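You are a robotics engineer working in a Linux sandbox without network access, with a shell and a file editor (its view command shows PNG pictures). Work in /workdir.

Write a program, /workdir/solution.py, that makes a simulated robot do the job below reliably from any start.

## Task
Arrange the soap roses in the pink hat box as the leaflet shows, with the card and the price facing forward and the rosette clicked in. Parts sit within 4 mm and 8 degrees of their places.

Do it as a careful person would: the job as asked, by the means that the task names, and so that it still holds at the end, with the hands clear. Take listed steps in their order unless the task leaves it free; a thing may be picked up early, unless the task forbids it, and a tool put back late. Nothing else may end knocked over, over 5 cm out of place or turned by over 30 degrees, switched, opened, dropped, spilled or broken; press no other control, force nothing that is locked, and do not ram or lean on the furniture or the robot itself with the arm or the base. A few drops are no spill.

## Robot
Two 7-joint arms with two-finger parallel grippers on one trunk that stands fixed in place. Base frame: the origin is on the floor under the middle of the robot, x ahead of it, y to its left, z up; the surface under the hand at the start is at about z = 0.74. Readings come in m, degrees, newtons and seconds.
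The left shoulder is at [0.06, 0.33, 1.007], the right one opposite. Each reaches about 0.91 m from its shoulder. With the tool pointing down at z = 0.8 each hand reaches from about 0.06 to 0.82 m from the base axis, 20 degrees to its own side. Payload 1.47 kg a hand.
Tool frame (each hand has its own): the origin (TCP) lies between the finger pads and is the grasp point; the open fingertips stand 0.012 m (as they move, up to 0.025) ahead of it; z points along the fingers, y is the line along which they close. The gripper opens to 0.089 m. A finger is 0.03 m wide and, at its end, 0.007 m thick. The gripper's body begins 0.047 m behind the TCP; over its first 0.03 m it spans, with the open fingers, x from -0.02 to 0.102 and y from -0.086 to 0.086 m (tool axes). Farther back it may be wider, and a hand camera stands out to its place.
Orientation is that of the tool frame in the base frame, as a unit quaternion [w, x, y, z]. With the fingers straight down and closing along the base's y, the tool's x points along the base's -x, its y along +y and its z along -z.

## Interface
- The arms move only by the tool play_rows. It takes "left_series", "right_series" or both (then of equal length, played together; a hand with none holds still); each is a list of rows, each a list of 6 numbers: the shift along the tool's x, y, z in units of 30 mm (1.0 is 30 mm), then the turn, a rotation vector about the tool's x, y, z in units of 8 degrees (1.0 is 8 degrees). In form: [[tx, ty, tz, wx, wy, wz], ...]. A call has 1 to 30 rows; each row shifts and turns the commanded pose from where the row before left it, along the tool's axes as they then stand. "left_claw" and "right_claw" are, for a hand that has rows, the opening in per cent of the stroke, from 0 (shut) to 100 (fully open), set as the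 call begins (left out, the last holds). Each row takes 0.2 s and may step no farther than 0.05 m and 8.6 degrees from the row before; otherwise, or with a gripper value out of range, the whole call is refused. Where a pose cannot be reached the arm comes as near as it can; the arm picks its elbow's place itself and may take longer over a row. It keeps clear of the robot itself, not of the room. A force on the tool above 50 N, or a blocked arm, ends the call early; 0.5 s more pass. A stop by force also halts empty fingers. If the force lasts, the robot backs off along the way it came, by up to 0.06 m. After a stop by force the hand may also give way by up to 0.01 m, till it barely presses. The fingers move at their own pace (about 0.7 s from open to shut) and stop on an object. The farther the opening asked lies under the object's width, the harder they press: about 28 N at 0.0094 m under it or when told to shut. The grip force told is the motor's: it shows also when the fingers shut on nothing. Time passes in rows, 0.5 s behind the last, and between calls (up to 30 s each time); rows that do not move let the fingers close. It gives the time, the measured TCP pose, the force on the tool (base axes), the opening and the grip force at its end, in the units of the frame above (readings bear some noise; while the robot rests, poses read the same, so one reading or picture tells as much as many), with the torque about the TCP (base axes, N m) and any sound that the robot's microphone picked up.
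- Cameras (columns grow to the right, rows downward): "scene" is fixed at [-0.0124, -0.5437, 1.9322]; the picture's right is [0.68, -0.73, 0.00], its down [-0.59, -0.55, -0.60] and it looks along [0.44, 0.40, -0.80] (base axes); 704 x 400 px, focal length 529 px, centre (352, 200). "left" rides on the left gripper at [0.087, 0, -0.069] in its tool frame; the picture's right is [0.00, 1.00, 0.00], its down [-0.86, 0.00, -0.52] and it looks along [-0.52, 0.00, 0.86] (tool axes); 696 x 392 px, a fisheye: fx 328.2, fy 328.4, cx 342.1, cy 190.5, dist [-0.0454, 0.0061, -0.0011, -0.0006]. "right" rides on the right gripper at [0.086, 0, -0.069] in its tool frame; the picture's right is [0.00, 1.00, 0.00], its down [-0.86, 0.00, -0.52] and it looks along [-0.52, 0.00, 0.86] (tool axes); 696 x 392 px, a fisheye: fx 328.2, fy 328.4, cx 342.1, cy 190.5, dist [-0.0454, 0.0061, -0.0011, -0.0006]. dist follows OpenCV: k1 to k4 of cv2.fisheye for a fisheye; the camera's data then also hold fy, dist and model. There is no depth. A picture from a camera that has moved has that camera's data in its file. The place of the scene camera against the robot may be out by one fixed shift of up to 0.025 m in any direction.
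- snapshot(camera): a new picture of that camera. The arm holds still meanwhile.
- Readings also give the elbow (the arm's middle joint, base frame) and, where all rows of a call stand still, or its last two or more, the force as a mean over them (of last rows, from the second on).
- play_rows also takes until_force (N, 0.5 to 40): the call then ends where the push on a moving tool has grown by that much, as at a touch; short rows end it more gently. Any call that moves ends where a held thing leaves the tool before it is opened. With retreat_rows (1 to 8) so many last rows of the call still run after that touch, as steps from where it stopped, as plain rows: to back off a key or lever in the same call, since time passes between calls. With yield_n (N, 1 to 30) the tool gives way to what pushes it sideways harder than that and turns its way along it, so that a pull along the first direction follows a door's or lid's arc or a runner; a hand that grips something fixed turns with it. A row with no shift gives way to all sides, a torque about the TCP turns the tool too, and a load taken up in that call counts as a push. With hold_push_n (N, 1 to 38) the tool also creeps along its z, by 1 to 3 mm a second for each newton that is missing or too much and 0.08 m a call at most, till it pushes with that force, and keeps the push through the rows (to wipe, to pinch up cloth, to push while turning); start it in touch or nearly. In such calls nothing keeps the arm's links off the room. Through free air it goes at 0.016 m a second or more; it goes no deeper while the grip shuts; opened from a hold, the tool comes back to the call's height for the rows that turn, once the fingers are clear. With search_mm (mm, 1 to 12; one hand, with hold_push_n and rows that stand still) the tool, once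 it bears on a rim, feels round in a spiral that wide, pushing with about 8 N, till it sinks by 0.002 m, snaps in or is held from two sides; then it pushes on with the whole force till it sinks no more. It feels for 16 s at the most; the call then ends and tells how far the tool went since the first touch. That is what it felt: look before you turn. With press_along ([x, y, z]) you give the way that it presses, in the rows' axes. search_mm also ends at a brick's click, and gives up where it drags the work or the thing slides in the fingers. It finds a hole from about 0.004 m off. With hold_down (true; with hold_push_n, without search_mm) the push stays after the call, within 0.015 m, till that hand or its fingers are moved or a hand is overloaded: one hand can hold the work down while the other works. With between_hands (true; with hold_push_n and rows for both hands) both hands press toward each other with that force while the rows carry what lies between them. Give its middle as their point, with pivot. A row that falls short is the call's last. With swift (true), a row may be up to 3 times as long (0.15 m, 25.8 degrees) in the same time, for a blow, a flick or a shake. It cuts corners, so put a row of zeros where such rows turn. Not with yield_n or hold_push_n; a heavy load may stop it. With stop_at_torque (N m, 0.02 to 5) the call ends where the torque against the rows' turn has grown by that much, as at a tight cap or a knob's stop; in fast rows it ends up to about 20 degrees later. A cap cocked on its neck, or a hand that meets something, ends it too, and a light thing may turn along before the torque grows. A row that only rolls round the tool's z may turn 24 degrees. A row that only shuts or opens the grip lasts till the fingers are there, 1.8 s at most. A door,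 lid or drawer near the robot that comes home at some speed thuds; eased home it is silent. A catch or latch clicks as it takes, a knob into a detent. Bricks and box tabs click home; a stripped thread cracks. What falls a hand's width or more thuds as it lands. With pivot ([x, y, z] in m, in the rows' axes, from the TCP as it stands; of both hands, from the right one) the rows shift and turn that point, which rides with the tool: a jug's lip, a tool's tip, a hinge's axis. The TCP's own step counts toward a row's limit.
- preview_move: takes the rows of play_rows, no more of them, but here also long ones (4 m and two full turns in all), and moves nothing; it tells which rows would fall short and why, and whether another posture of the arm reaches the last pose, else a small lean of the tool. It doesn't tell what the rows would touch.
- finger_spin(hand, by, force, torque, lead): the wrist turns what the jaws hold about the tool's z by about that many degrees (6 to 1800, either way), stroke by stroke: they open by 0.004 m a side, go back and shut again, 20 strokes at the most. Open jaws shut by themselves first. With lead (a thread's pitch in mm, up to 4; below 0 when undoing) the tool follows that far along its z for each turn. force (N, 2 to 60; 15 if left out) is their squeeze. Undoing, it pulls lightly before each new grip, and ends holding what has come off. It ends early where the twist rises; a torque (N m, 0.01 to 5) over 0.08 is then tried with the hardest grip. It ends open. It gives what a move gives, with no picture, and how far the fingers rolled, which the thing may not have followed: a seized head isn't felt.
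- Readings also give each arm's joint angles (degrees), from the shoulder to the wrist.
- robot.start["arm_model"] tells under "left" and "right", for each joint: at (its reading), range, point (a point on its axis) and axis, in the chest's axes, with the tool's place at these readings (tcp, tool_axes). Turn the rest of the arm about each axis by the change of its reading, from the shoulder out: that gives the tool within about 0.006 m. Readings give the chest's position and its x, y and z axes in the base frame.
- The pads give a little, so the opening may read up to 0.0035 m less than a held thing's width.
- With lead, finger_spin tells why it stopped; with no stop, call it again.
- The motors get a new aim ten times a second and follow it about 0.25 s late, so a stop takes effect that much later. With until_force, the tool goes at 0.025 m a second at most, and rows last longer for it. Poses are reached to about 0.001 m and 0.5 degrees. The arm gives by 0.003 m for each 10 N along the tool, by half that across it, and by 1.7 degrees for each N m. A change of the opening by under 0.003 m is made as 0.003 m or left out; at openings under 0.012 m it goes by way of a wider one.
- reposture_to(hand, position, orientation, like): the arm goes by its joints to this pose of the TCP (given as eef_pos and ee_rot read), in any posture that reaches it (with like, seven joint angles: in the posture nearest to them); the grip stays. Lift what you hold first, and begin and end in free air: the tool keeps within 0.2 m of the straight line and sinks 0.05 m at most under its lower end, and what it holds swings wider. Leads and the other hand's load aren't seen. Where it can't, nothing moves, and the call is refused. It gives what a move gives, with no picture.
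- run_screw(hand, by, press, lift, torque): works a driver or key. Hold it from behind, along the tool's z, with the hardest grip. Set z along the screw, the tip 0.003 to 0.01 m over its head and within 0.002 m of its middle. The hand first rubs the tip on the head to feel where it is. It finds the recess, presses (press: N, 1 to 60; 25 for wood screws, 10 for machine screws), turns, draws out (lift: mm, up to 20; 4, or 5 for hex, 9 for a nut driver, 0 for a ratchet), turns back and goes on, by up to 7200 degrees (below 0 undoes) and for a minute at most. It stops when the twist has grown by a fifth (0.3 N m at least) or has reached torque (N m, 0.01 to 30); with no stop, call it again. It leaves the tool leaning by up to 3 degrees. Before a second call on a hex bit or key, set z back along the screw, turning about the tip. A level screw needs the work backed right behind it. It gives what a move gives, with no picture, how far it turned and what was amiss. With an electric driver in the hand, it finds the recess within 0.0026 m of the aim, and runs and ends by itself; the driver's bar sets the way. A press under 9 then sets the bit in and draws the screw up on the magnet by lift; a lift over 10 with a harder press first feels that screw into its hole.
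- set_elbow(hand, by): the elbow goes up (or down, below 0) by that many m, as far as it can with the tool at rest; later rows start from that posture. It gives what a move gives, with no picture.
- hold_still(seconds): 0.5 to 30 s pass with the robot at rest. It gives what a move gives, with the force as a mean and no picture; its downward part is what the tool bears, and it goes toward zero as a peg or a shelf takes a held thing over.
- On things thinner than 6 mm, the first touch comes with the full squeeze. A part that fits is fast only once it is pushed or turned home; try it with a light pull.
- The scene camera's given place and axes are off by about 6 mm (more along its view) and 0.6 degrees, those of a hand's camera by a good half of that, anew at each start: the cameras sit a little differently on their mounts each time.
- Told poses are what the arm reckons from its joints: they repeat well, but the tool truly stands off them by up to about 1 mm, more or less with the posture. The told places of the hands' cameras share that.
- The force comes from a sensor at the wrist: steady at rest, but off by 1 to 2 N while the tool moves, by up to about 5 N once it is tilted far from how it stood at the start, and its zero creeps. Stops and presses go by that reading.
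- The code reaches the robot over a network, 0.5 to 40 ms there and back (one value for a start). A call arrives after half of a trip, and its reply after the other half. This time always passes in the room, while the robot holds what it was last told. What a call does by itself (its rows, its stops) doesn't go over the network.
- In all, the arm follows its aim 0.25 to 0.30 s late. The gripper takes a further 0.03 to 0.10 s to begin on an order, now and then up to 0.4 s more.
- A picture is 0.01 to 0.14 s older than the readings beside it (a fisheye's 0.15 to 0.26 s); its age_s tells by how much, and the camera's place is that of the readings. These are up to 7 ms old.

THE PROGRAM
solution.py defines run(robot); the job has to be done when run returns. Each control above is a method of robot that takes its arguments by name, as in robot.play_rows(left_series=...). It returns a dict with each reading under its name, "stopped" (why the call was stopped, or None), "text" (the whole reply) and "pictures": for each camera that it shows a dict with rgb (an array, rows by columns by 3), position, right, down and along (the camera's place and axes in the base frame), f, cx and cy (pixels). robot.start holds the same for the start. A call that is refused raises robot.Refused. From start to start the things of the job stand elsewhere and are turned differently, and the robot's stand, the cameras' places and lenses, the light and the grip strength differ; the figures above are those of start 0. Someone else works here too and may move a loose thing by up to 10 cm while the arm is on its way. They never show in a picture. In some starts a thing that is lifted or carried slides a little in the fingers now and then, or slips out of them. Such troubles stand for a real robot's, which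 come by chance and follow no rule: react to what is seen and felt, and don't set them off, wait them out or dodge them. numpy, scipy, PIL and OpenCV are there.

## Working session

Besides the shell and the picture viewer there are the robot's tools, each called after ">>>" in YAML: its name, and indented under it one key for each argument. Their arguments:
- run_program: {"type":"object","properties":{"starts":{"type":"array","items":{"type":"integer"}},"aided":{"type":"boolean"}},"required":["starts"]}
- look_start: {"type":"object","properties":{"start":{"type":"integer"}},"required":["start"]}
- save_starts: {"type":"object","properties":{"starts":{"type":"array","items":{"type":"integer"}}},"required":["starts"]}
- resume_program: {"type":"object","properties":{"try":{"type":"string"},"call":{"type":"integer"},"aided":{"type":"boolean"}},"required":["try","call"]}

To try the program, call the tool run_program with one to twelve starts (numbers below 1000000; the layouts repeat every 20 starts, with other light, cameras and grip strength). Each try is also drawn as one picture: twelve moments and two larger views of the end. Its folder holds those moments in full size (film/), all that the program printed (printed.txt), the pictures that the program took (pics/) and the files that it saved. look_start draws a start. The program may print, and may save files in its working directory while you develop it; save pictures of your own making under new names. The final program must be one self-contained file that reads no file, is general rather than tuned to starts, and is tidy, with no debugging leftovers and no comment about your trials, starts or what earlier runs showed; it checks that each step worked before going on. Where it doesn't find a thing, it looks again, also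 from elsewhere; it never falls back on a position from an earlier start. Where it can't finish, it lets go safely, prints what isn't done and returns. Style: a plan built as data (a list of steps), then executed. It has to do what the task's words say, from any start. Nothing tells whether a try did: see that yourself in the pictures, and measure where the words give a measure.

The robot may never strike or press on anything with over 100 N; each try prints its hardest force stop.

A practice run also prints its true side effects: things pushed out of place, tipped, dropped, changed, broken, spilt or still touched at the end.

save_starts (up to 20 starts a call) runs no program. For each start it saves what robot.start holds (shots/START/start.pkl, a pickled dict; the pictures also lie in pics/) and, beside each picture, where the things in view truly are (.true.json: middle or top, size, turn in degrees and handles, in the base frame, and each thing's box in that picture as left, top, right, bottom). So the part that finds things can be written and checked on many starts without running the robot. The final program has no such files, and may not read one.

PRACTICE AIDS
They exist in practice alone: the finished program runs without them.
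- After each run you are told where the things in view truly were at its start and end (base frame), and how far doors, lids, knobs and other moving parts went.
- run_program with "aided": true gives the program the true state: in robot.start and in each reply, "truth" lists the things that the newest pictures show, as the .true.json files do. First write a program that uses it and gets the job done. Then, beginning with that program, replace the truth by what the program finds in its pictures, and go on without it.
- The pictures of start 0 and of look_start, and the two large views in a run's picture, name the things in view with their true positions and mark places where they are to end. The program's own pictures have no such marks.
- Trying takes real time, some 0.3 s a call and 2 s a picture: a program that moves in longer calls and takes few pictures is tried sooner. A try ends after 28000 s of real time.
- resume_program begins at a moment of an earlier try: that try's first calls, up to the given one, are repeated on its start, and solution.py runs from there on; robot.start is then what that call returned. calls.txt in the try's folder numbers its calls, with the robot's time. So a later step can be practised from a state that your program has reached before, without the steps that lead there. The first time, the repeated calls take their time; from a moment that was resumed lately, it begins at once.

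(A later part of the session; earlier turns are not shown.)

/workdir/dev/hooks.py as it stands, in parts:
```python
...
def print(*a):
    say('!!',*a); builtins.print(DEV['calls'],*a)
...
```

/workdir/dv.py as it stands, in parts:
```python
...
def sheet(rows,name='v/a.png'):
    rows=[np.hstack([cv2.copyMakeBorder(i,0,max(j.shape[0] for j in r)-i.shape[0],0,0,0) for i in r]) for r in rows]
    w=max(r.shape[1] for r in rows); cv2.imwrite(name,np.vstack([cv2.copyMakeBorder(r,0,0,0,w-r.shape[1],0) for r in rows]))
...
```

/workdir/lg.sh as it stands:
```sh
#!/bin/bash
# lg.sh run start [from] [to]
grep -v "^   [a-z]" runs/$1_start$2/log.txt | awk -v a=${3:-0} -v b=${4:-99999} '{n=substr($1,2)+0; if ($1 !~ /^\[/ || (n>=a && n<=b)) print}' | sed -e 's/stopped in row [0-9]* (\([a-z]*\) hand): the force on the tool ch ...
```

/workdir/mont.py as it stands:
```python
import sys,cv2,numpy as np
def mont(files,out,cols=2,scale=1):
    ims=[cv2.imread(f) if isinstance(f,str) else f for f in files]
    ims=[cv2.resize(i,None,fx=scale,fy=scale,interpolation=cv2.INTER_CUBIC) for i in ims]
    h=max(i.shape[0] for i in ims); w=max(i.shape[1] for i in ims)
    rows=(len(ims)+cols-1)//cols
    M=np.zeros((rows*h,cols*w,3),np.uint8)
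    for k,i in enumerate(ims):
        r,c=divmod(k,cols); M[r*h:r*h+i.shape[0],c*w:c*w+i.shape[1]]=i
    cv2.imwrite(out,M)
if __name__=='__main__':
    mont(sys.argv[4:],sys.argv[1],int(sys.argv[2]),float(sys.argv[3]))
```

View /workdir/runs/023_start53/film.png

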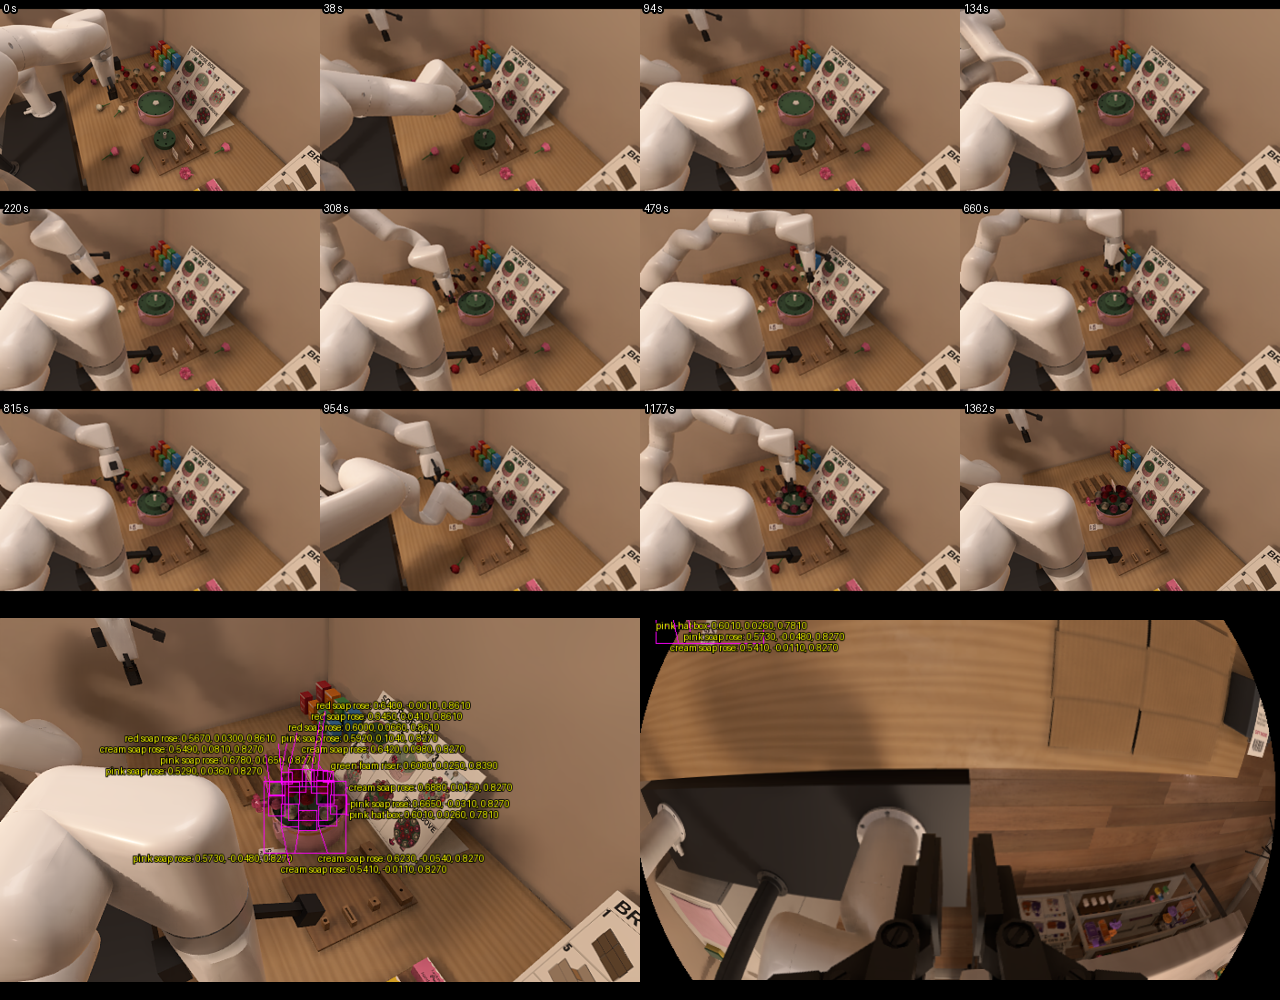

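```bash
cd /workdir; ./lg.sh 023 53 780; ls runs/023_start53/film
```

```text
[783 1167s 1176r] box (6, 0) [ 0.8 3.4 -0.4] 0.35
[783 1167s 1176r] box (3, 0) [-1.3 -3.3 0.1] -0.48
[783 1167s 1176r] fit fit_0783_56.jpg stem at [0.605 0.0603 0.9674] moved [ 1.6 -1.9 -1.7] [1.4 1.2 0. ] match [[0.76]] true-est red soap rose [-2. 0.7 -2.4]
[785 1177s 1196r] slide left 5.0 to [0.6011 0.0674 0.9055] short 2.6 ang 0.3
[786 1178s 1201r] stop: play_rows touch None [-0.3, -0.7, 2.2] [0.2, 0.1, -0.3]
[786 1178s 1201r] slide left 5.0 to [0.6006 0.0693 0.9055] short 3.0 ang 0.2
[790 1181s 1207r] box (4, 0) [-0.5 3. -0.3] 0.02
[790 1181s 1207r] fit fit_0790_57.jpg red at [0.6023 0.0674 0.8648] moved [ 0.4 0.1 -0.2] [ 0. -0. -0.] match [[0.77]] true-est red soap rose [-1.3 -2.4 -2.8]
[790 1181s 1209r] PLAN rose red [0.0121 0.0373] (([ 0.4064, -0.2353, 0.759 ]), 'lying', 'left', 'stem', 0.016, (2.0))
[797 1191s 1216r] fit fit_0797_58.jpg red at [ 0.406 -0.2344 0.76 ] moved [ 1. -0.9 0.2] [2. 0.4 0. ] match [[0.87, 0.9], [0.9, 0.88]] true-est pink soap rose [169. 187.4 67. ]
[800 1196s 1219r] claw left 0.0 0.0047
[805 1203s 1226r] fit fit_0805_59.jpg red at [0.3908 0.0817 0.939 ] moved [0.2 0.4 1.8] [ 0.1 -0.3 -0. ] match [[0.93]] true-est pink soap rose [ 140.2 -44.7 -112. ]
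[809 1209s 1232r] claw right 0.033 0.0395
[819 1226s 1248r] box (3, 0) [-0.2 -2.7 0.3] -0.81
[819 1226s 1248r] box (3, 0) [-2.6 2.6 -1.1] 1.38
[819 1226s 1248r] fit fit_0819_60.jpg stem at [ 0.5954 -0.0076 0.9671] moved [ 1. 0.6 -2.5] [-0.2 0.2 -0. ] match [[0.72]] true-est red soap rose [ 44.6 7.6 -106.1]
[821 1236s 1265r] stop: play_rows touch None [-0.3, -0.1, 0.1] [1.1, 1.1, 1.0]
[821 1236s 1265r] slide right 5.0 to [ 0.595 -0.0128 0.9049] short 4.2 ang 0.4
[822 1237s 1269r] slide right 5.0 to [ 0.593 -0.0152 0.909 ] short 0.9 ang 0.4
[826 1240s 1274r] box (3, 0) [-0.1 -2.5 0. ] -1.74
[826 1240s 1274r] fit fit_0826_61.jpg red at [ 0.5926 -0.0119 0.8646] moved [-0.2 -0.4 0.1] [-0. 0. 0.] match [[0.86]] true-est green foam riser [ 16.4 36.9 -25.6]
[826 1240s 1276r] PLAN rose red [0.0393 0. ] (([0.5983, 0.4749, 0.759 ]), 'lying', 'left', 'stem', 0.016, (2.7))
[834 1251s 1283r] fit fit_0834_62.jpg red at [0.599 0.4752 0.7604] moved [ 1.4 -0.7 0.3] [-2.8 0.3 0. ] match [[0.92, 0.89], [0.92, 0.9]] true-est red soap rose [ 1. -2.2 -1.4]
[837 1256s 1286r] claw left 0.0 0.0047
[842 1264s 1293r] fit fit_0842_63.jpg red at [0.3911 0.0811 0.9383] moved [-0.5 0. 2.4] [-0. 0. 0.2] match [[0.88]] true-est red soap rose [-0.1 -0.1 -0.3]
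[846 1271s 1299r] claw right 0.033 0.0395
[860 1293s 1318r] box (3, 0) [-2.2 3.5 0.5] 0.53
[860 1293s 1318r] box (2, 0) [ 1. -1. -3.6] 1.41
[860 1293s 1318r] fit fit_0860_64.jpg stem at [0.5709 0.0333 0.9707] moved [ 2. 2.1 -6. ] [-0.7 0.5 -0. ] match [[0.79]] true-est red soap rose [ 0.1 -3.3 -5.7]
[862 1304s 1338r] stop: play_rows touch None [-0.7, 0.5, 0.6] [0.6, 0.3, 1.8]
[862 1304s 1338r] slide right 5.0 to [0.5656 0.0349 0.9019] short 6.8 ang 0.2
[863 1305s 1342r] slide right 5.0 to [0.5639 0.036 0.9087] short 0.6 ang 0.2
[867 1308s 1348r] box (1, 0) [-1.4 0.2 -0. ] 0.00
[867 1308s 1348r] fit fit_0867_65.jpg red at [0.5678 0.0333 0.8649] moved [0. 0.3 0.3] [ 0. -0. 0.] match [[0.94]] true-est red soap rose [-0.8 -3.3 -3.9]
[867 1308s 1348r] PLAN card [0. 0.] (([ 0.6275, -0.2825, 0.845 ]), 'up', 'right', 'faces', 0.016, (0.9))
[877 1319s 1356r] fit fit_0877_66.jpg paper at [ 0.626 -0.283 0.844] moved [ 1.5 -0.5 1. ] [-2.1 0.1 -0.1] match [[0.84, 0.66, 0.58]] true-est cream soap rose [ -4. 229. -17.]
[880 1323s 1359r] claw right 0.0 0.0021
[891 1341s 1378r] box (2, 0) [ 0.4 -1.2 0.1] 1.15
[891 1341s 1378r] box (2, 0) [-2.9 -0.4 0. ] 0.10
[891 1341s 1378r] fit fit_0891_67.jpg paper at [0.6047 0.0267 1.0108] moved [ 1.3 -0.4 18.2] [ 2.2 0.3 -0.1] match [[0.92]] true-est red soap rose [ -37.7 3.3 -149.8]
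[893 1350s 1398r] slide right 5.0 to [0.6074 0.0245 0.9587] short 0.9 ang 0.2
[901 1358s 1407r] box (0, 0) [0. 0. 0.] 0.00
[901 1358s 1408r] box (0, 0) [0. 0. 0.] 0.00
[901 1358s 1408r] box (0, 0) [0. 0. 0.] 0.00
[901 1358s 1408r] box (0, 0) [0. 0. 0.] 0.00
[901 1358s 1408r] TRACK False [0.6072 0.0261 0.8137] 172.7
[901 1358s 1408r] fit fit_0901_68.jpg paper at [0.6083 0.0215 0.9358] moved [-2.3 -4.2 -7.2] [ 0. 0. -0.] match [[0.99, 0.99]] true-est red soap rose [ 31.7 -22.5 -74.8]
[901 1358s 1408r] shows card 2 True [0.6065 0.0259 0.9286]
[902 1362s 1409r] !! end: sim 1362 s, real 1409 s, of it robot 1313 s
00_0s.png
01_38s.png
02_94s.png
03_134s.png
04_220s.png
05_308s.png
06_479s.png
07_660s.png
08_815s.png
09_954s.png
10_1177s.png
11_1362s.png
```

```bash
cd /workdir; ls runs/023_start53/pics | tail -8; python - <<'E'
import cv2,glob,numpy as np
a=cv2.imread('runs/023_start53/film/11_1362s.png'); print(a.shape)
f=sorted(glob.glob('runs/023_start53/pics/*.png'))[-2:]
b=[cv2.imread(x) for x in f]
a=cv2.resize(a[100:330,200:480],None,fx=3,fy=3,interpolation=cv2.INTER_CUBIC)
b=np.vstack(b); b=np.clip(b*1.4,0,255).astype(np.uint8)
H=max(a.shape[0],b.shape[0]); o=np.zeros((H,a.shape[1]+b.shape[1],3),np.uint8); o[:a.shape[0],:a.shape[1]]=a; o[:b.shape[0],a.shape[1]:]=b
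cv2.imwrite('v/a.png',o)
E
```

```text
948_left.json
948_left.png
952_right.json
952_right.png
959_right.json
959_right.png
962_right.json
962_right.png
(400, 640, 3)
```

View /workdir/v/a.png

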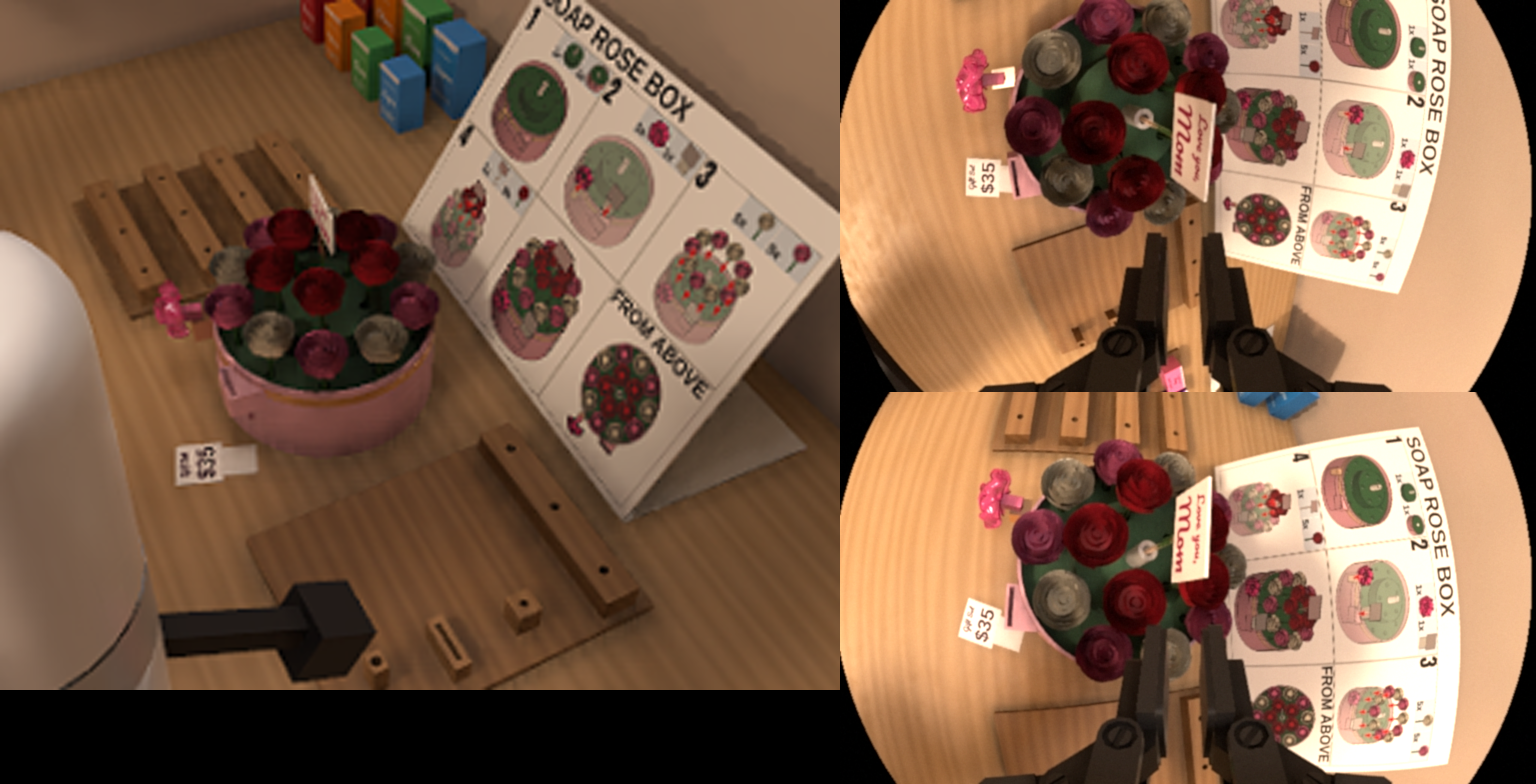

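```bash
cd /workdir; ./lg.sh 023 53 60 275
```

```text
[73 86s 78r] CAL 0.21 [-0.8634 -2.4694 3.305 ]
[73 86s 86r] STOCK 
[73 86s 88r] PLAN riser [0. 0.] (([ 0.5691, -0.1719, 0.7744]), 'up', 'right', 'tube', 0.036, (0.4))
[87 109s 107r] claw right 0.009 0.0123
[92 114s 114r] box (7, 0) [ 0.1 -0.3 1.5] 0.06
[94 119s 120r] slide right 5.0 to [0.6168 0.0197 0.8766] short 1.3 ang 0.3
[102 126s 128r] box (29, 0) [-0.4 0.2 0.3] -0.11
[102 126s 128r] shows riser 2 True [0.6169 0.0201 0.8394]
[102 126s 128r] PLAN rosette [ 0.1048 -0.0397] (([ 0.3245, -0.1259, 0.7724]), 'lying', 'left', 'post', 0.026, (3.6))
[107 135s 135r] REFUSED reposture_to it found no way there; nothing moved {'hand': 'left', 'position': [0.251, -0.156, 0.82], 'orientation': [-0.241, 0.917, -0.06, 0.312], 'like': [84.851, 37.495, -0.002, 95.209, -40.465, 77.857, 97.381]} [56.7, 6.6,
[109 136s 136r] REFUSED reposture_to it found no way there; nothing moved {'hand': 'left', 'position': [0.251, -0.156, 0.82], 'orientation': [-0.241, 0.917, -0.06, 0.312], 'like': [84.851, 37.495, -0.002, 95.209, -40.465, 77.857, 97.381]} [55.9, -0.6
[110 136s 136r] REFUSED reposture_to it found no way there; nothing moved {'hand': 'left', 'position': [0.273, -0.185, 0.823], 'orientation': [-0.309, 0.913, 0.139, 0.228], 'like': [79.493, 58.635, -0.001, 56.209, -26.744, 102.042, 99.958]} [55.9, -0
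[111 136s 136r] REFUSED reposture_to it found no way there; nothing moved {'hand': 'left', 'position': [0.273, -0.085, 0.823], 'orientation': [-0.309, 0.913, 0.139, 0.228], 'like': [76.34, 36.439, 0.554, 94.817, -28.085, 86.507, 105.644]} [55.9, -0.6
[113 137s 137r] REFUSED reposture_to it found no way there; nothing moved {'hand': 'left', 'position': [0.273, -0.185, 0.823], 'orientation': [-0.309, 0.913, 0.139, 0.228], 'like': [79.493, 58.635, -0.001, 56.209, -26.744, 102.042, 99.958]} [55.8, -5
[114 137s 137r] REFUSED reposture_to it found no way there; nothing moved {'hand': 'left', 'position': [0.257, -0.132, 0.836], 'orientation': [-0.223, 0.894, -0.308, 0.237], 'like': [81.194, 24.015, -0.001, 111.887, -41.719, 63.095, 68.999]} [55.8, -
[116 138s 138r] REFUSED reposture_to it found no way there; nothing moved {'hand': 'left', 'position': [0.257, -0.132, 0.836], 'orientation': [-0.223, 0.894, -0.308, 0.237], 'like': [81.194, 24.015, -0.001, 111.887, -41.719, 63.095, 68.999]} [55.4, -
[117 138s 138r] REFUSED reposture_to it found no way there; nothing moved {'hand': 'left', 'position': [0.269, -0.176, 0.828], 'orientation': [-0.386, 0.901, -0.141, 0.137], 'like': [80.457, 58.322, -0.001, 57.146, -28.376, 104.284, 65.688]} [55.4, -
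[119 139s 139r] REFUSED reposture_to it found no way there; nothing moved {'hand': 'left', 'position': [0.269, -0.176, 0.828], 'orientation': [-0.386, 0.901, -0.141, 0.137], 'like': [80.457, 58.322, -0.001, 57.146, -28.376, 104.284, 65.688]} [54.9, -
[120 139s 139r] !! rosette in its socket: the left hand has no room to look
[158 178s 174r] box (44, 0) [ 0. 0. -0.3] 0.00
[158 178s 174r] TRACK True [0.6175 0.0202 0.8083] 170.9
[158 178s 179r] STOCK 
[158 178s 180r] PLAN rosette [ 0.1048 -0.0397] (([ 0.317 , -0.1307, 0.7496]), 'up', 'left', 'rim', 0.058, (2.1))
[170 201s 197r] fit fit_0170_1.jpg satin at [ 0.32 -0.1266 0.7477] moved [ 3.7 -2. 3.4] [-0.9 8.5 -1.1] match [[0.01, 0.01, 0.01], [0.83, 0.78, 0.84]] true-est pink soap rose [-9. -6.4 11.3]
[170 201s 197r] !! rosette in its socket: the rosette is not where it was expected
[208 239s 233r] box (46, 0) [ 0. -0. -0.4] -0.01
[208 239s 233r] TRACK True [0.6174 0.0201 0.8083] 170.8
[208 239s 238r] STOCK 
[208 239s 239r] PLAN rosette [ 0.1048 -0.0397] (([ 0.572 , -0.3708, 0.7733]), 'lying', 'right', 'post', 0.026, (3.6))
[218 254s 252r] fit fit_0218_2.jpg satin at [ 0.5715 -0.3707 0.774 ] moved [-0.2 -0. 0.3] [0.1 0.7 0.1] match [[0.78, 0.96, 0.94], [0.93, 0.94, 0.93]] true-est pink soap rose [201.5 29.7 -15. ]
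[221 259s 256r] claw right 0.0 0.0065
[231 272s 270r] fit fit_0231_3.jpg satin at [ 0.4502 -0.077 0.9396] moved [ 2.3 0.6 -2.1] [-0.9 3.7 -1. ] match [[0.5, 0.77], [0.92, 0.86]] true-est green foam riser [ 166.8 96. -100.6]
[234 278s 276r] claw left 0.024 0.0319
[248 299s 301r] box (6, 0) [-1.8 1.1 1.2] 0.25
[248 299s 301r] box (6, 0) [-1.1 -1.6 1.4] 0.50
[248 299s 301r] box (2, 0) [-0.4 -5.9 2.2] -4.71
[248 299s 301r] fit fit_0248_4.jpg satin at [0.5204 0.07 0.8885] moved [-1.2 -5.6 2.4] [-1.6 -4.1 11.5] match [[0.88, 0.91], [0.81, 0.91]] true-est green foam riser [ 96.6 -51. -49.5]
[250 304s 306r] stop: play_rows touch None [-1.0, 0.3, 0.4] [-0.1, 0.4, 0.0]
[250 304s 306r] slide left 5.0 to [0.491 0.0813 0.849 ] short 13.4 ang 0.3
[252 308s 310r] stop: play_rows touch None [-0.3, 0.5, 0.6] [0.0, 0.3, 0.0]
[252 308s 310r] slide left 5.0 to [0.4934 0.0813 0.849 ] short 13.6 ang 0.5
[254 312s 315r] stop: play_rows touch None [-0.2, 0.1, 0.6] [0.0, 0.2, -0.1]
[254 312s 315r] slide left 5.0 to [0.4886 0.0813 0.849 ] short 13.2 ang 0.3
[256 316s 318r] stop: play_rows touch None [-0.5, 0.3, 0.5] [0.0, 0.3, -0.1]
[256 316s 318r] slide left 5.0 to [0.4922 0.0834 0.849 ] short 13.4 ang 0.1
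[258 320s 322r] stop: play_rows touch None [-0.3, 0.2, 0.6] [-0.1, 0.4, -0.1]
[258 320s 322r] slide left 5.0 to [0.4898 0.0793 0.849 ] short 13.2 ang 0.1
[260 324s 326r] stop: play_rows touch None [-0.4, 0.7, 1.0] [0.1, 0.3, 0.0]
[260 324s 326r] slide left 5.0 to [0.4898 0.0834 0.849 ] short 13.5 ang 0.6
[262 328s 330r] stop: play_rows touch None [-0.2, 0.3, 0.8] [-0.1, 0.3, -0.1]
[262 328s 330r] slide left 5.0 to [0.4922 0.0793 0.849 ] short 13.3 ang 0.2
[274 342s 347r] box (6, 0) [ 0.2 -0.2 -0.1] -0.15
[274 342s 347r] box (3, 0) [ 2.8 -0.1 0.5] 0.08
[274 342s 347r] box (5, 0) [-0.3 -2.3 2.4] -0.58
[274 342s 348r] fit fit_0274_5.jpg satin at [0.518 0.0851 0.8917] moved [ 0.9 8.4 -0.4] [ 0.1 0.2 -14.7] match [[0.78, 0.93], [0.84, 0.95]] true-est green foam riser [ 99. -66.1 -52.7]
```

```bash
cd /workdir; for s in 52 54 56; do echo == $s; ./lg.sh 023 $s | grep -A16 "PLAN price" | head -19; done
```

```text
== 52
[206 288s 283r] PLAN price [0.1 0.0467] (([ 0.56 , -0.2325, 0.805 ]), 'up', 'right', 'faces', 0.016, (0.7))
[217 303s 297r] fit fit_0217_6.jpg paper at [ 0.5598 -0.2301 0.804 ] moved [0.2 2.4 1. ] [ 0.3 -1.3 0.2] match [[0.95, 0.62, 0.73]] true-est pink soap rose [235.2 7.1 -45. ]
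[220 308s 301r] claw right 0.0 0.0016
[230 321s 319r] box (12, 0) [ 0.2 -0.6 0.5] -0.01
[230 321s 319r] box (2, 0) [0.2 0.1 0.4] -0.27
[230 321s 319r] fit fit_0230_7.jpg paper at [0.5007 0.0179 0.9284] moved [ 1.1 -13.4 -7.9] [-1.5 0.5 -0.1] match [[0.96]] true-est green foam riser [101.3 62.1 -89.4]
[232 328s 331r] stop: play_rows touch None [0.1, 0.3, -0.3] [0.0, 0.5, 1.1]
[232 328s 331r] slide right 5.0 to [0.5021 0.0449 0.8645] short 20.2 ang 0.3
[234 334s 340r] stop: play_rows touch None [-0.1, 0.4, -0.2] [-0.1, 0.4, 3.6]
[234 334s 340r] slide right 5.0 to [0.5045 0.0449 0.8645] short 17.5 ang 0.3
[236 340s 350r] stop: play_rows touch None [-0.1, 0.3, 0.0] [0.1, 0.5, 3.8]
[236 340s 350r] slide right 5.0 to [0.4997 0.0449 0.8645] short 14.5 ang 0.3
[238 346s 357r] stop: play_rows touch None [-0.1, 0.3, -0.1] [0.5, 0.8, 1.0]
[238 346s 357r] slide right 5.0 to [0.5033 0.047 0.8645] short 14.5 ang 0.3
[240 354s 369r] slide right 5.0 to [0.5009 0.0428 0.8645] short 5.7 ang 0.4
[241 356s 373r] slide right 7 to [0.5009 0.0428 0.8589] short 8.4 ang 0.4
[243 359s 377r] slide right None to [0.5009 0.0428 0.9189] short 2.1 ang 0.4
== 54
[167 223s 228r] PLAN price [0.1 0.0467] (([ 0.555 , -0.2725, 0.805 ]), 'up', 'right', 'faces', 0.016, (0.7))
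[178 239s 241r] fit fit_0178_6.jpg paper at [ 0.5549 -0.2692 0.8042] moved [0.1 3.3 0.8] [-0.1 -0.2 -0. ] match [[0.94, 0.55, 0.75]] true-est pink soap rose [ 149.1 -100.8 -45.2]
[181 243s 245r] claw right 0.0 0.0017
[193 260s 266r] box (11, 0) [ 0.2 -0.2 1.1] 0.12
[193 260s 267r] box (2, 0) [ 1.5 0.4 -1.3] 0.17
[193 260s 267r] fit fit_0193_7.jpg paper at [ 0.5226 -0.0301 0.9246] moved [ 0.7 -7.1 -3.6] [-7.2 0.2 -0. ] match [[0.91]] true-est green foam riser [104.4 50.1 -85.6]
[195 269s 278r] stop: play_rows touch None [0.2, -0.5, 0.0] [0.0, 0.5, 0.6]
[195 269s 278r] slide right 5.0 to [ 0.5251 -0.0123 0.869 ] short 10.1 ang 0.2
[196 271s 281r] stop: play_rows touch None [0.0, -0.4, 0.0] [-0.3, 0.2, 0.6]
[196 271s 281r] slide right 7 to [ 0.5252 -0.013 0.869 ] short 10.0 ang 0.1
[204 279s 291r] box (23, -1) [-0.1 -0.5 -0.9] -0.19
[204 279s 291r] fit fit_0204_8.jpg paper at [ 0.5249 -0.0221 0.8522] moved [-1.5 0.2 -0.9] [ 0. 0. -0.] match [[0.98, 0.99]] true-est green foam riser [102.1 42.1 -13.2]
[204 279s 291r] shows price 2 True [ 0.5234 -0.0223 0.8513]
[204 279s 292r] PLAN rose cream [-0.08 0. ] (([0.63 , 0.204, 0.789]), 'up', 'left', 'head', 0.056, (1.0))
[212 291s 301r] fit fit_0212_9.jpg cream at [0.6297 0.206 0.7895] moved [-0.3 -2. -0.5] [-0. 0.1 0. ] match [[0.85, 1.0]] true-est cream soap rose [ 2.3 0. -0.5]
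[215 297s 305r] claw left 0.033 0.0395
[225 311s 319r] box (5, 0) [0.9 1.4 0.4] 0.09
== 56
[204 280s 282r] PLAN price [0.1 0.0467] (([ 0.5775, -0.3025, 0.805 ]), 'up', 'right', 'faces', 0.016, (0.7))
[215 297s 298r] fit fit_0215_6.jpg paper at [ 0.5774 -0.3 0.8053] moved [ 0.1 2.5 -0.3] [-0.3 -1.5 0.3] match [[0.96, 0.64, 0.8]] true-est pink soap rose [227.6 -63. -46.3]
[218 302s 301r] claw right 0.0 0.0014
[228 317s 321r] box (11, 0) [-0.4 -2.6 1.4] 0.10
[228 317s 321r] box (5, 0) [ 1.4 2.3 -1.2] 0.02
[228 317s 321r] fit fit_0228_7.jpg paper at [ 0.5361 -0.0302 0.9255] moved [ 0.5 -0. -3.9] [0.1 0.2 0. ] match [[0.95]] true-est green foam riser [101.9 43.2 -86.5]
[230 327s 332r] stop: play_rows touch None [0.1, -0.3, 0.4] [-0.1, -0.3, 0.3]
[230 327s 332r] slide right 5.0 to [ 0.5369 -0.0334 0.8702] short 5.1 ang 0.4
[231 328s 336r] stop: play_rows touch None [0.0, -0.3, 0.4] [-0.3, -0.6, 0.6]
[231 328s 336r] slide right 7 to [ 0.5375 -0.0333 0.8702] short 5.1 ang 0.2
[239 336s 344r] box (20, -1) [-1.2 -0.1 0.1] -0.03
[239 336s 344r] fit fit_0239_8.jpg paper at [ 0.5368 -0.0325 0.8535] moved [-1.7 0.9 -0.6] [ 0. 0. -0.] match [[0.97, 0.99]] true-est green foam riser [100.2 45.5 -14.5]
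[239 336s 344r] shows price 2 True [ 0.5351 -0.0334 0.8528]
[239 336s 345r] PLAN rose cream [-0.08 0. ] (([0.634, 0.276, 0.789]), 'up', 'left', 'head', 0.056, (1.6))
[247 348s 355r] fit fit_0247_9.jpg cream at [0.6301 0.2722 0.7901] moved [-3.9 3.8 -1.1] [-0. 0.3 0. ] match [[0.95, 1.0]] true-est cream soap rose [ 1.9 1.8 -1.1]
[250 353s 358r] claw left 0.033 0.0396
[259 366s 371r] box (7, 0) [ 3.3 2.5 -0.8] 0.11
```

```bash
cd /workdir; ./lg.sh 023 53 275 345; ./lg.sh 023 52 240 262; python - <<'E'
import cv2,glob,numpy as np
from dv import *
fs=[sorted(glob.glob(f'runs/023_start{s}/fit_{n}*.jpg'))[0] for s,n in ((52,'0230'),(54,'0193'),(56,'0228'))]
import subprocess
print(sorted(glob.glob('runs/023_start53/fit_03[0-4]*.jpg')))
fs+=sorted(glob.glob('runs/023_start53/fit_03[0-4]*.jpg'))
ims=[cv2.imread(f) for f in fs]; print([i.shape for i in ims])
ims=[cv2.resize(i,None,fx=600/i.shape[0],fy=600/i.shape[0]) for i in ims]
sheet([ims[:3]+ims[3:4],ims[4:]])
E
```

```text
[276 349s 354r] stop: play_rows touch None [0.7, 1.2, 0.6] [0.1, 0.3, -0.1]
[276 349s 354r] slide left 5.0 to [0.4908 0.0802 0.8484] short 9.8 ang 0.5
[278 353s 358r] stop: play_rows touch None [-0.6, 0.1, -0.3] [0.1, 0.3, -0.1]
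[278 353s 358r] slide left 5.0 to [0.4932 0.0802 0.8484] short 11.4 ang 0.5
[280 358s 364r] stop: play_rows touch None [0.6, 1.3, 1.0] [0.1, 0.4, -0.2]
[280 358s 364r] slide left 5.0 to [0.4884 0.0802 0.8484] short 10.0 ang 0.8
[282 364s 370r] slide left 5.0 to [0.492 0.0823 0.8484] short 2.1 ang 0.9
[290 373s 377r] box (22, 0) [-1. 0.6 0.8] 0.70
[290 373s 377r] fit fit_0290_6.jpg satin at [0.518 0.0752 0.8239] moved [-1.2 -0.7 -1.7] [0. 0. 0.] match [[0.96, 0.96]] true-est green foam riser [ 98. -56.2 15.1]
[290 373s 378r] shows rosette 2 True [0.5169 0.0761 0.8222]
[295 380s 383r] box (7, 0) [ 0.1 -0.5 -0.5] -0.07
[298 387s 392r] stop: play_rows touch None [0.4, 0.3, 1.5] [0.2, 0.1, -0.1]
[298 387s 392r] slide left 8 to [0.519 0.0754 0.843 ] short 9.6 ang 0.2
[299 390s 397r] stop: play_rows touch snap [-0.2, 0.9, 1.8] [0.0, 0.0, 0.1]
[299 390s 397r] slide left 15 to [0.519 0.0754 0.836 ] short 15.6 ang 0.2
[306 397s 403r] box (23, 0) [-2.3 2.3 0.4] 1.28
[306 397s 403r] fit fit_0306_7.jpg satin at [0.5146 0.0759 0.823 ] moved [-1. 0.2 -0.9] [0. 0. 0.] match [[0.96, 0.96]] true-est cream soap rose [-87.6 24.1 -64. ]
[306 397s 403r] shows rosette 2 True [0.5135 0.0758 0.8221]
[306 397s 404r] PLAN price [0.1 0.0467] (([ 0.56 , -0.2775, 0.805 ]), 'up', 'right', 'faces', 0.016, (0.6))
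[317 413s 417r] fit fit_0317_8.jpg paper at [ 0.5617 -0.279 0.8043] moved [-1.7 -1.5 0.7] [ 0.2 -0.8 0.9] match [[0.93, 0.48, 0.64]] true-est pink soap rose [211.3 -62. -45.3]
[320 418s 421r] claw right 0.0 0.0015
[331 433s 441r] box (11, 0) [ 0.2 -1. 0.7] -0.24
[331 433s 441r] box (4, 0) [ 0.1 0.6 -0.7] 0.96
[331 433s 441r] fit fit_0331_9.jpg paper at [ 0.5041 -0.0293 0.9298] moved [ 0.9 -19.1 -8.5] [ 2. -0.1 -0. ] match [[0.94]] true-est green foam riser [109.9 50.3 -90.8]
[333 440s 452r] stop: play_rows touch None [-0.6, 0.1, -0.1] [0.7, 0.9, 1.5]
[333 440s 452r] slide right 5.0 to [0.5111 0.007 0.8651] short 20.1 ang 0.4
[335 448s 466r] slide right 5.0 to [0.5135 0.007 0.8651] short 7.2 ang 0.5
[336 449s 468r] stop: play_rows touch None [-0.7, 0.4, 0.1] [0.1, 1.2, 2.1]
[336 449s 468r] slide right 7 to [0.5135 0.007 0.858 ] short 12.8 ang 0.5
[344 456s 477r] box (21, 0) [-0. -0.3 -0.7] 0.13
[344 456s 477r] fit fit_0344_10.jpg paper at [ 0.4989 -0.0075 0.8462] moved [9.1 3. 4.9] [ 0. 0. -0.] match [[0.83, 0.9]] true-est green foam riser [114.1 29.5 -7.2]
[344 456s 477r] shows price 2 True [ 0.5076 -0.0116 0.8511]
[344 456s 478r] PLAN rose cream [-0.08 0. ] (([0.634, 0.344, 0.789]), 'up', 'left', 'head', 0.056, (0.8))
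[240 354s 369r] slide right 5.0 to [0.5009 0.0428 0.8645] short 5.7 ang 0.4
[241 356s 373r] slide right 7 to [0.5009 0.0428 0.8589] short 8.4 ang 0.4
[243 359s 377r] slide right None to [0.5009 0.0428 0.9189] short 2.1 ang 0.4
[249 365s 383r] box (22, 0) [-0.7 0.3 -0.4] 0.00
[249 365s 383r] fit fit_0249_8.jpg paper at [0.493 0.0335 0.8446] moved [7.9 3. 6.3] [ 0. 0. -0.] match [[0.81, 0.86]] true-est pink soap rose [-70. 17.5 -85.6]
[249 365s 383r] shows price 2 True [0.501 0.0307 0.8509]
[249 365s 384r] PLAN rose cream [-0.08 0. ] (([0.63 , 0.256, 0.789]), 'up', 'left', 'head', 0.056, (0.7))
[257 376s 393r] fit fit_0257_9.jpg cream at [0.6296 0.2552 0.7894] moved [-0.4 0.8 -0.4] [-0.1 -0.3 0. ] match [[0.85, 0.99]] true-est cream soap rose [ 2.4 0.8 -0.4]
[260 382s 396r] claw left 0.033 0.04
['runs/023_start53/fit_0306_7.jpg', 'runs/023_start53/fit_0317_8.jpg', 'runs/023_start53/fit_0331_9.jpg', 'runs/023_start53/fit_0344_10.jpg']
[(494, 247, 3), (494, 247, 3), (494, 247, 3), (406, 406, 3), (398, 597, 3), (494, 247, 3), (398, 398, 3)]
```

View /workdir/v/a.png

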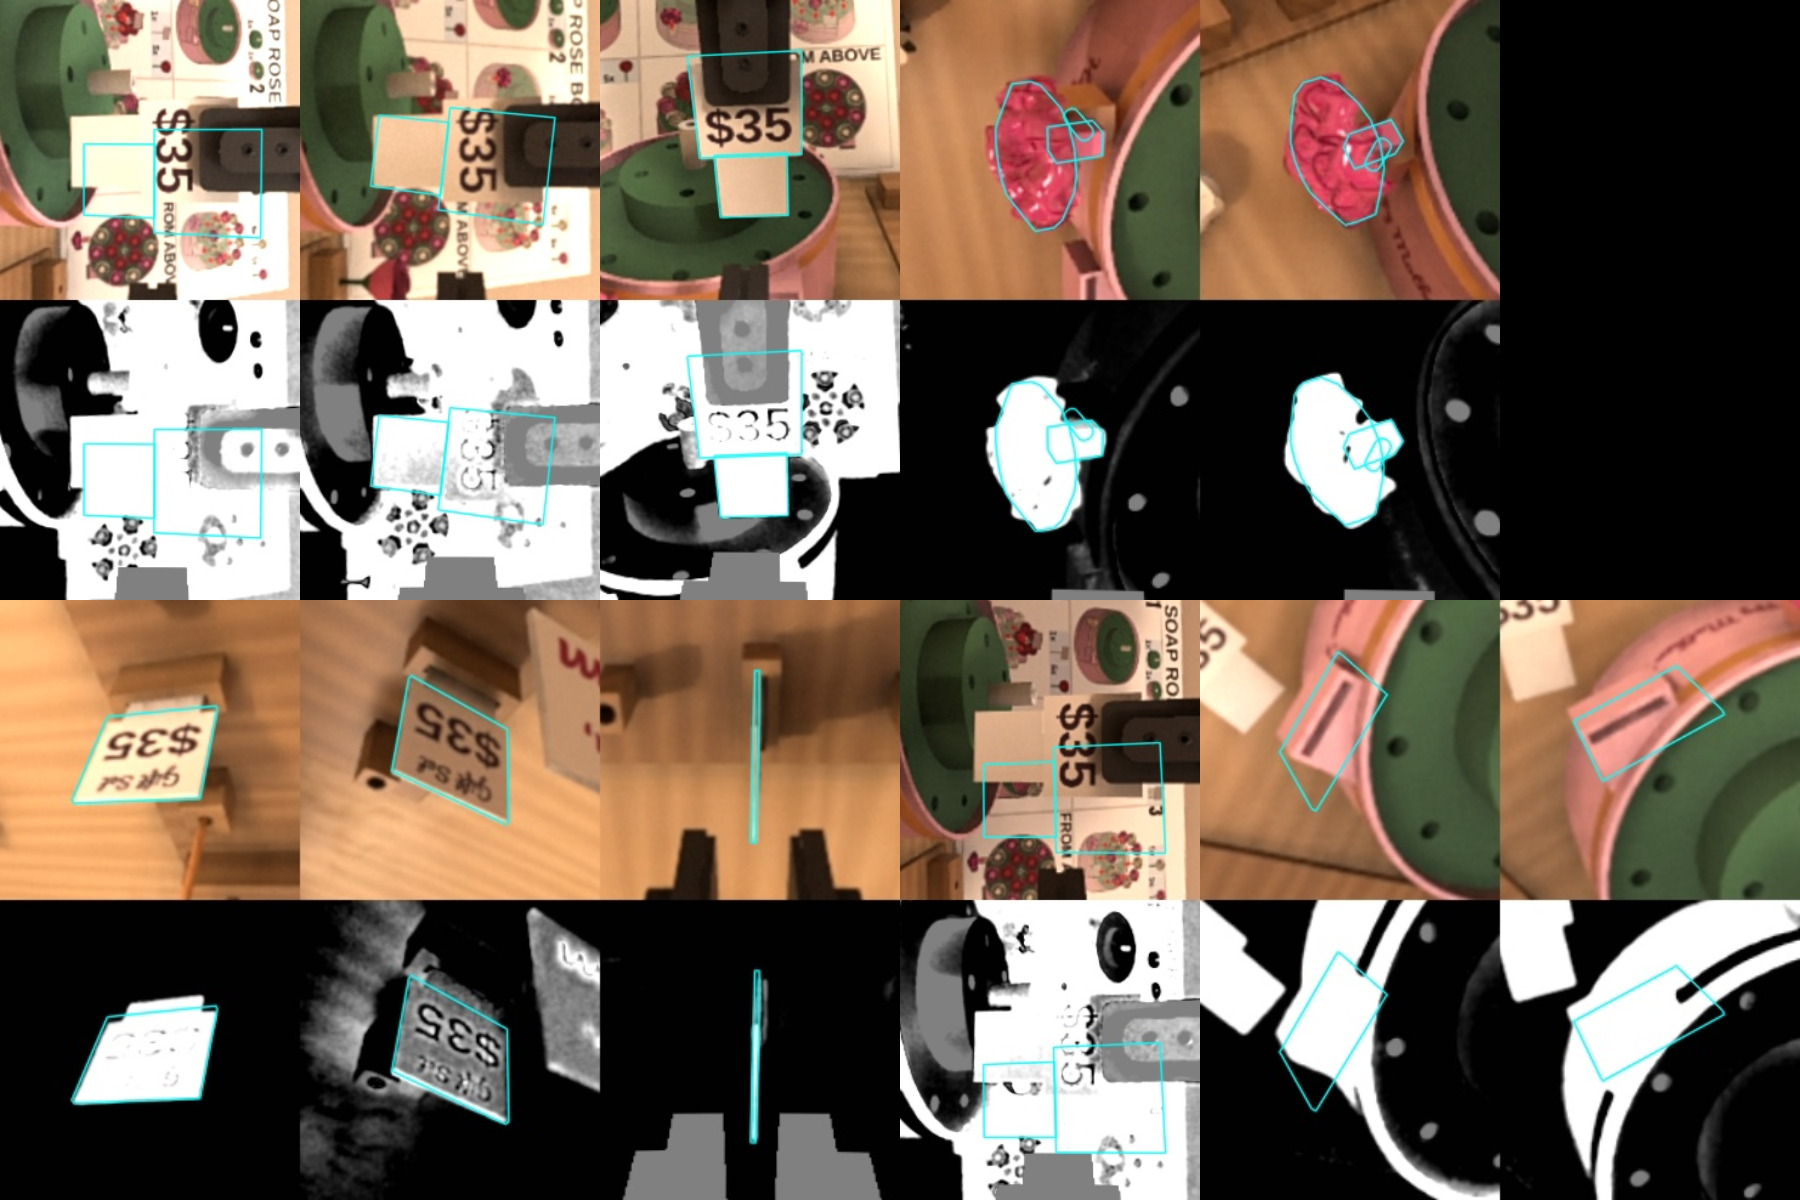

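```bash
cd /workdir; ./lg.sh 023 54 255 400 | cut -c1-200
```

```text
[255 374s 396r] stop: play_rows touch None [-0.2, -0.1, 1.1] [0.0, -0.2, -0.4]
[255 374s 396r] slide left 5.0 to [0.7027 0.0231 0.8821] short 10.8 ang 0.4
[257 379s 403r] stop: play_rows touch None [0.0, -0.1, 1.1] [0.0, -0.1, -0.3]
[257 379s 403r] slide left 5.0 to [0.7003 0.0189 0.8821] short 9.3 ang 0.2
[259 385s 410r] stop: play_rows touch None [-0.1, -0.3, 2.1] [0.0, -0.1, -0.3]
[259 385s 410r] slide left 5.0 to [0.7003 0.0231 0.8821] short 8.2 ang 0.2
[261 390s 416r] stop: play_rows touch None [-0.2, 0.0, 2.0] [-0.1, 0.1, -0.1]
[261 390s 416r] slide left 5.0 to [0.7027 0.0189 0.8821] short 7.0 ang 0.4
[262 392s 420r] slide left 7 to [0.7023 0.0185 0.882 ] short 5.7 ang 0.2
[263 394s 422r] stop: play_rows None thud [0.1, -0.4, 0.6] [0.0, 0.0, -0.4]
[266 396s 424r] box (9, 0) [ 0.3 0.2 -0.9] -0.27
[266 396s 424r] fit fit_0266_12.jpg cream at [0.7066 0.0185 0.8266] moved [-0. 0.3 0.1] [ 0. 0. -0.] match [[0.03]] true-est green foam riser [-79.6 1.5 12.4]
[266 396s 424r] shows cream rose 1 False [0.7066 0.0182 0.8267]
[273 403s 430r] box (18, 0) [-0.3 -0.4 -0.3] 0.25
[273 403s 430r] fit fit_0273_13.jpg cream at [0.7099 0.0184 0.8268] moved [-3.5 0.5 -0.7] [-0. 0. 0.] match [[0.38, 0.29]] true-est green foam riser [-82.9 1.6 12.2]
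[273 403s 430r] shows cream rose 2 False [0.7063 0.0181 0.8263]
[281 411s 436r] box (18, 0) [0.1 0.1 0.1] 0.02
[281 411s 436r] fit fit_0281_14.jpg cream at [0.71 0.0187 0.8266] moved [-3.6 0.6 -0.5] [0. 0. 0.] match [[0.36, 0.29]] true-est green foam riser [-83. 1.3 12.4]
[281 411s 436r] shows cream rose 2 False [0.7064 0.0182 0.8264]
[281 411s 436r] !! cream rose in outer hole 6: the cream rose is not in its place
[320 451s 472r] box (47, 0) [ 0.5 -0.1 -0.6] 0.01
[320 451s 472r] TRACK True [0.6262 0.0211 0.8086] 177.8
[320 451s 476r] STOCK 
[320 451s 478r] PLAN rose pink [-0.0647 -0.047 ] (([ 0.694, -0.136, 0.789]), 'up', 'right', 'head', 0.056, (1.6))
[327 464s 488r] fit fit_0327_15.jpg pink at [ 0.6948 -0.1375 0.7897] moved [ 0.8 1.5 -0.7] [-0.1 0.1 0. ] match [[0.92, 0.97]] true-est pink soap rose [-1.8 -0.5 -0.7]
[330 470s 493r] claw right 0.033 0.0392
[340 485s 510r] box (6, 0) [0.2 0.3 2.2] 0.05
[340 485s 510r] box (6, 0) [ 0.2 0.2 -0.7] 0.05
[340 485s 510r] fit fit_0340_16.jpg stem at [0.6906 0.0647 0.9262] moved [-1.9 -0.4 -0.4] [ 0.9 -3.6 0. ] match [[0.7]] true-est pink soap rose [ 0.4 -0.7 -1.2]
[342 494s 519r] slide right 5.0 to [0.6863 0.0626 0.8834] short 0.6 ang 0.4
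[346 497s 522r] box (6, 0) [ 1.2 -0. -1. ] 0.51
[346 497s 522r] fit fit_0346_17.jpg pink at [0.6934 0.0662 0.8272] moved [ 0.3 -0.3 -0.5] [ 0. -0. -0.] match [[0.89]] true-est pink soap rose [-0.4 -1.2 -0.2]
[346 497s 523r] PLAN rose pink [-0.0647 0.047 ] (([0.502, 0.208, 0.789]), 'up', 'right', 'head', 0.056, (0.5))
[353 504s 529r] fit fit_0353_18.jpg pink at [0.5013 0.2075 0.7892] moved [-0.7 0.5 -0.2] [-0.1 0. 0. ] match [[0.84, 0.83]] true-est pink soap rose [-1.3 0.5 -0.2]
[356 511s 534r] claw right 0.033 0.0395
[365 522s 547r] box (6, 0) [-0.7 -0.3 -0.4] -0.64
[365 522s 547r] box (10, 0) [0. 0.4 1. ] 0.53
[365 522s 547r] fit fit_0365_19.jpg stem at [ 0.6891 -0.0276 0.9266] moved [-1.3 1.4 0.4] [-0.6 -0.6 -0. ] match [[0.7]] true-est pink soap rose [0.9 1.6 0.4]
[367 529s 555r] stop: play_rows touch None [0.1, -0.3, 0.4] [0.6, -0.3, 2.2]
[367 529s 555r] slide right 5.0 to [ 0.6889 -0.0303 0.8846] short 12.6 ang 0.3
[369 533s 561r] stop: play_rows touch None [0.2, -0.5, 0.4] [0.8, -0.5, 1.3]
[369 533s 561r] slide right 5.0 to [ 0.6913 -0.0303 0.8846] short 11.5 ang 0.3
[371 539s 568r] stop: play_rows touch None [0.2, -0.3, 0.5] [1.0, -0.3, 3.0]
[371 539s 568r] slide right 5.0 to [ 0.6865 -0.0303 0.8846] short 8.6 ang 0.3
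[373 546s 577r] stop: play_rows touch None [0.1, -0.2, 0.3] [0.5, -0.6, 3.5]
[373 546s 577r] slide right 5.0 to [ 0.6901 -0.0282 0.8846] short 5.5 ang 0.4
[374 547s 579r] stop: play_rows touch None [0.1, -0.4, 0.3] [1.1, -0.3, 3.0]
[374 547s 579r] slide right 7 to [ 0.6904 -0.0272 0.8845] short 5.8 ang 0.0
[378 550s 582r] box (7, 0) [-0.1 -0.5 -0.4] 0.09
[378 550s 582r] fit fit_0378_20.jpg pink at [ 0.6896 -0.0288 0.8259] moved [ 0. 0.1 -0. ] [-0. -0. -0.] match [[0.38]] true-est green foam riser [-62.6 48.8 13.1]
[378 550s 582r] shows pink rose 1 False [ 0.6896 -0.0288 0.8259]
[384 555s 587r] box (23, 0) [ 0.2 -0.1 1.1] 0.02
[384 555s 587r] fit fit_0384_21.jpg pink at [ 0.6897 -0.0302 0.8268] moved [ 0.1 -1.2 0.3] [0. 0. 0.] match [[0.19, 0.0]] true-est green foam riser [-62.7 50.2 12.2]
[384 555s 587r] shows pink rose 2 False [ 0.6898 -0.0289 0.827 ]
[390 560s 592r] box (24, 0) [0.1 0.2 0.1] 0.01
[390 560s 592r] fit fit_0390_22.jpg pink at [ 0.6898 -0.0299 0.8268] moved [ 0.1 -1.2 0.3] [ 0. -0. 0.] match [[0.18, 0.0]] true-est green foam riser [-62.8 49.9 12.2]
[390 560s 592r] shows pink rose 2 False [ 0.6899 -0.0288 0.8271]
[390 560s 592r] !! pink rose in outer hole 5: the pink rose is not in its place
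```

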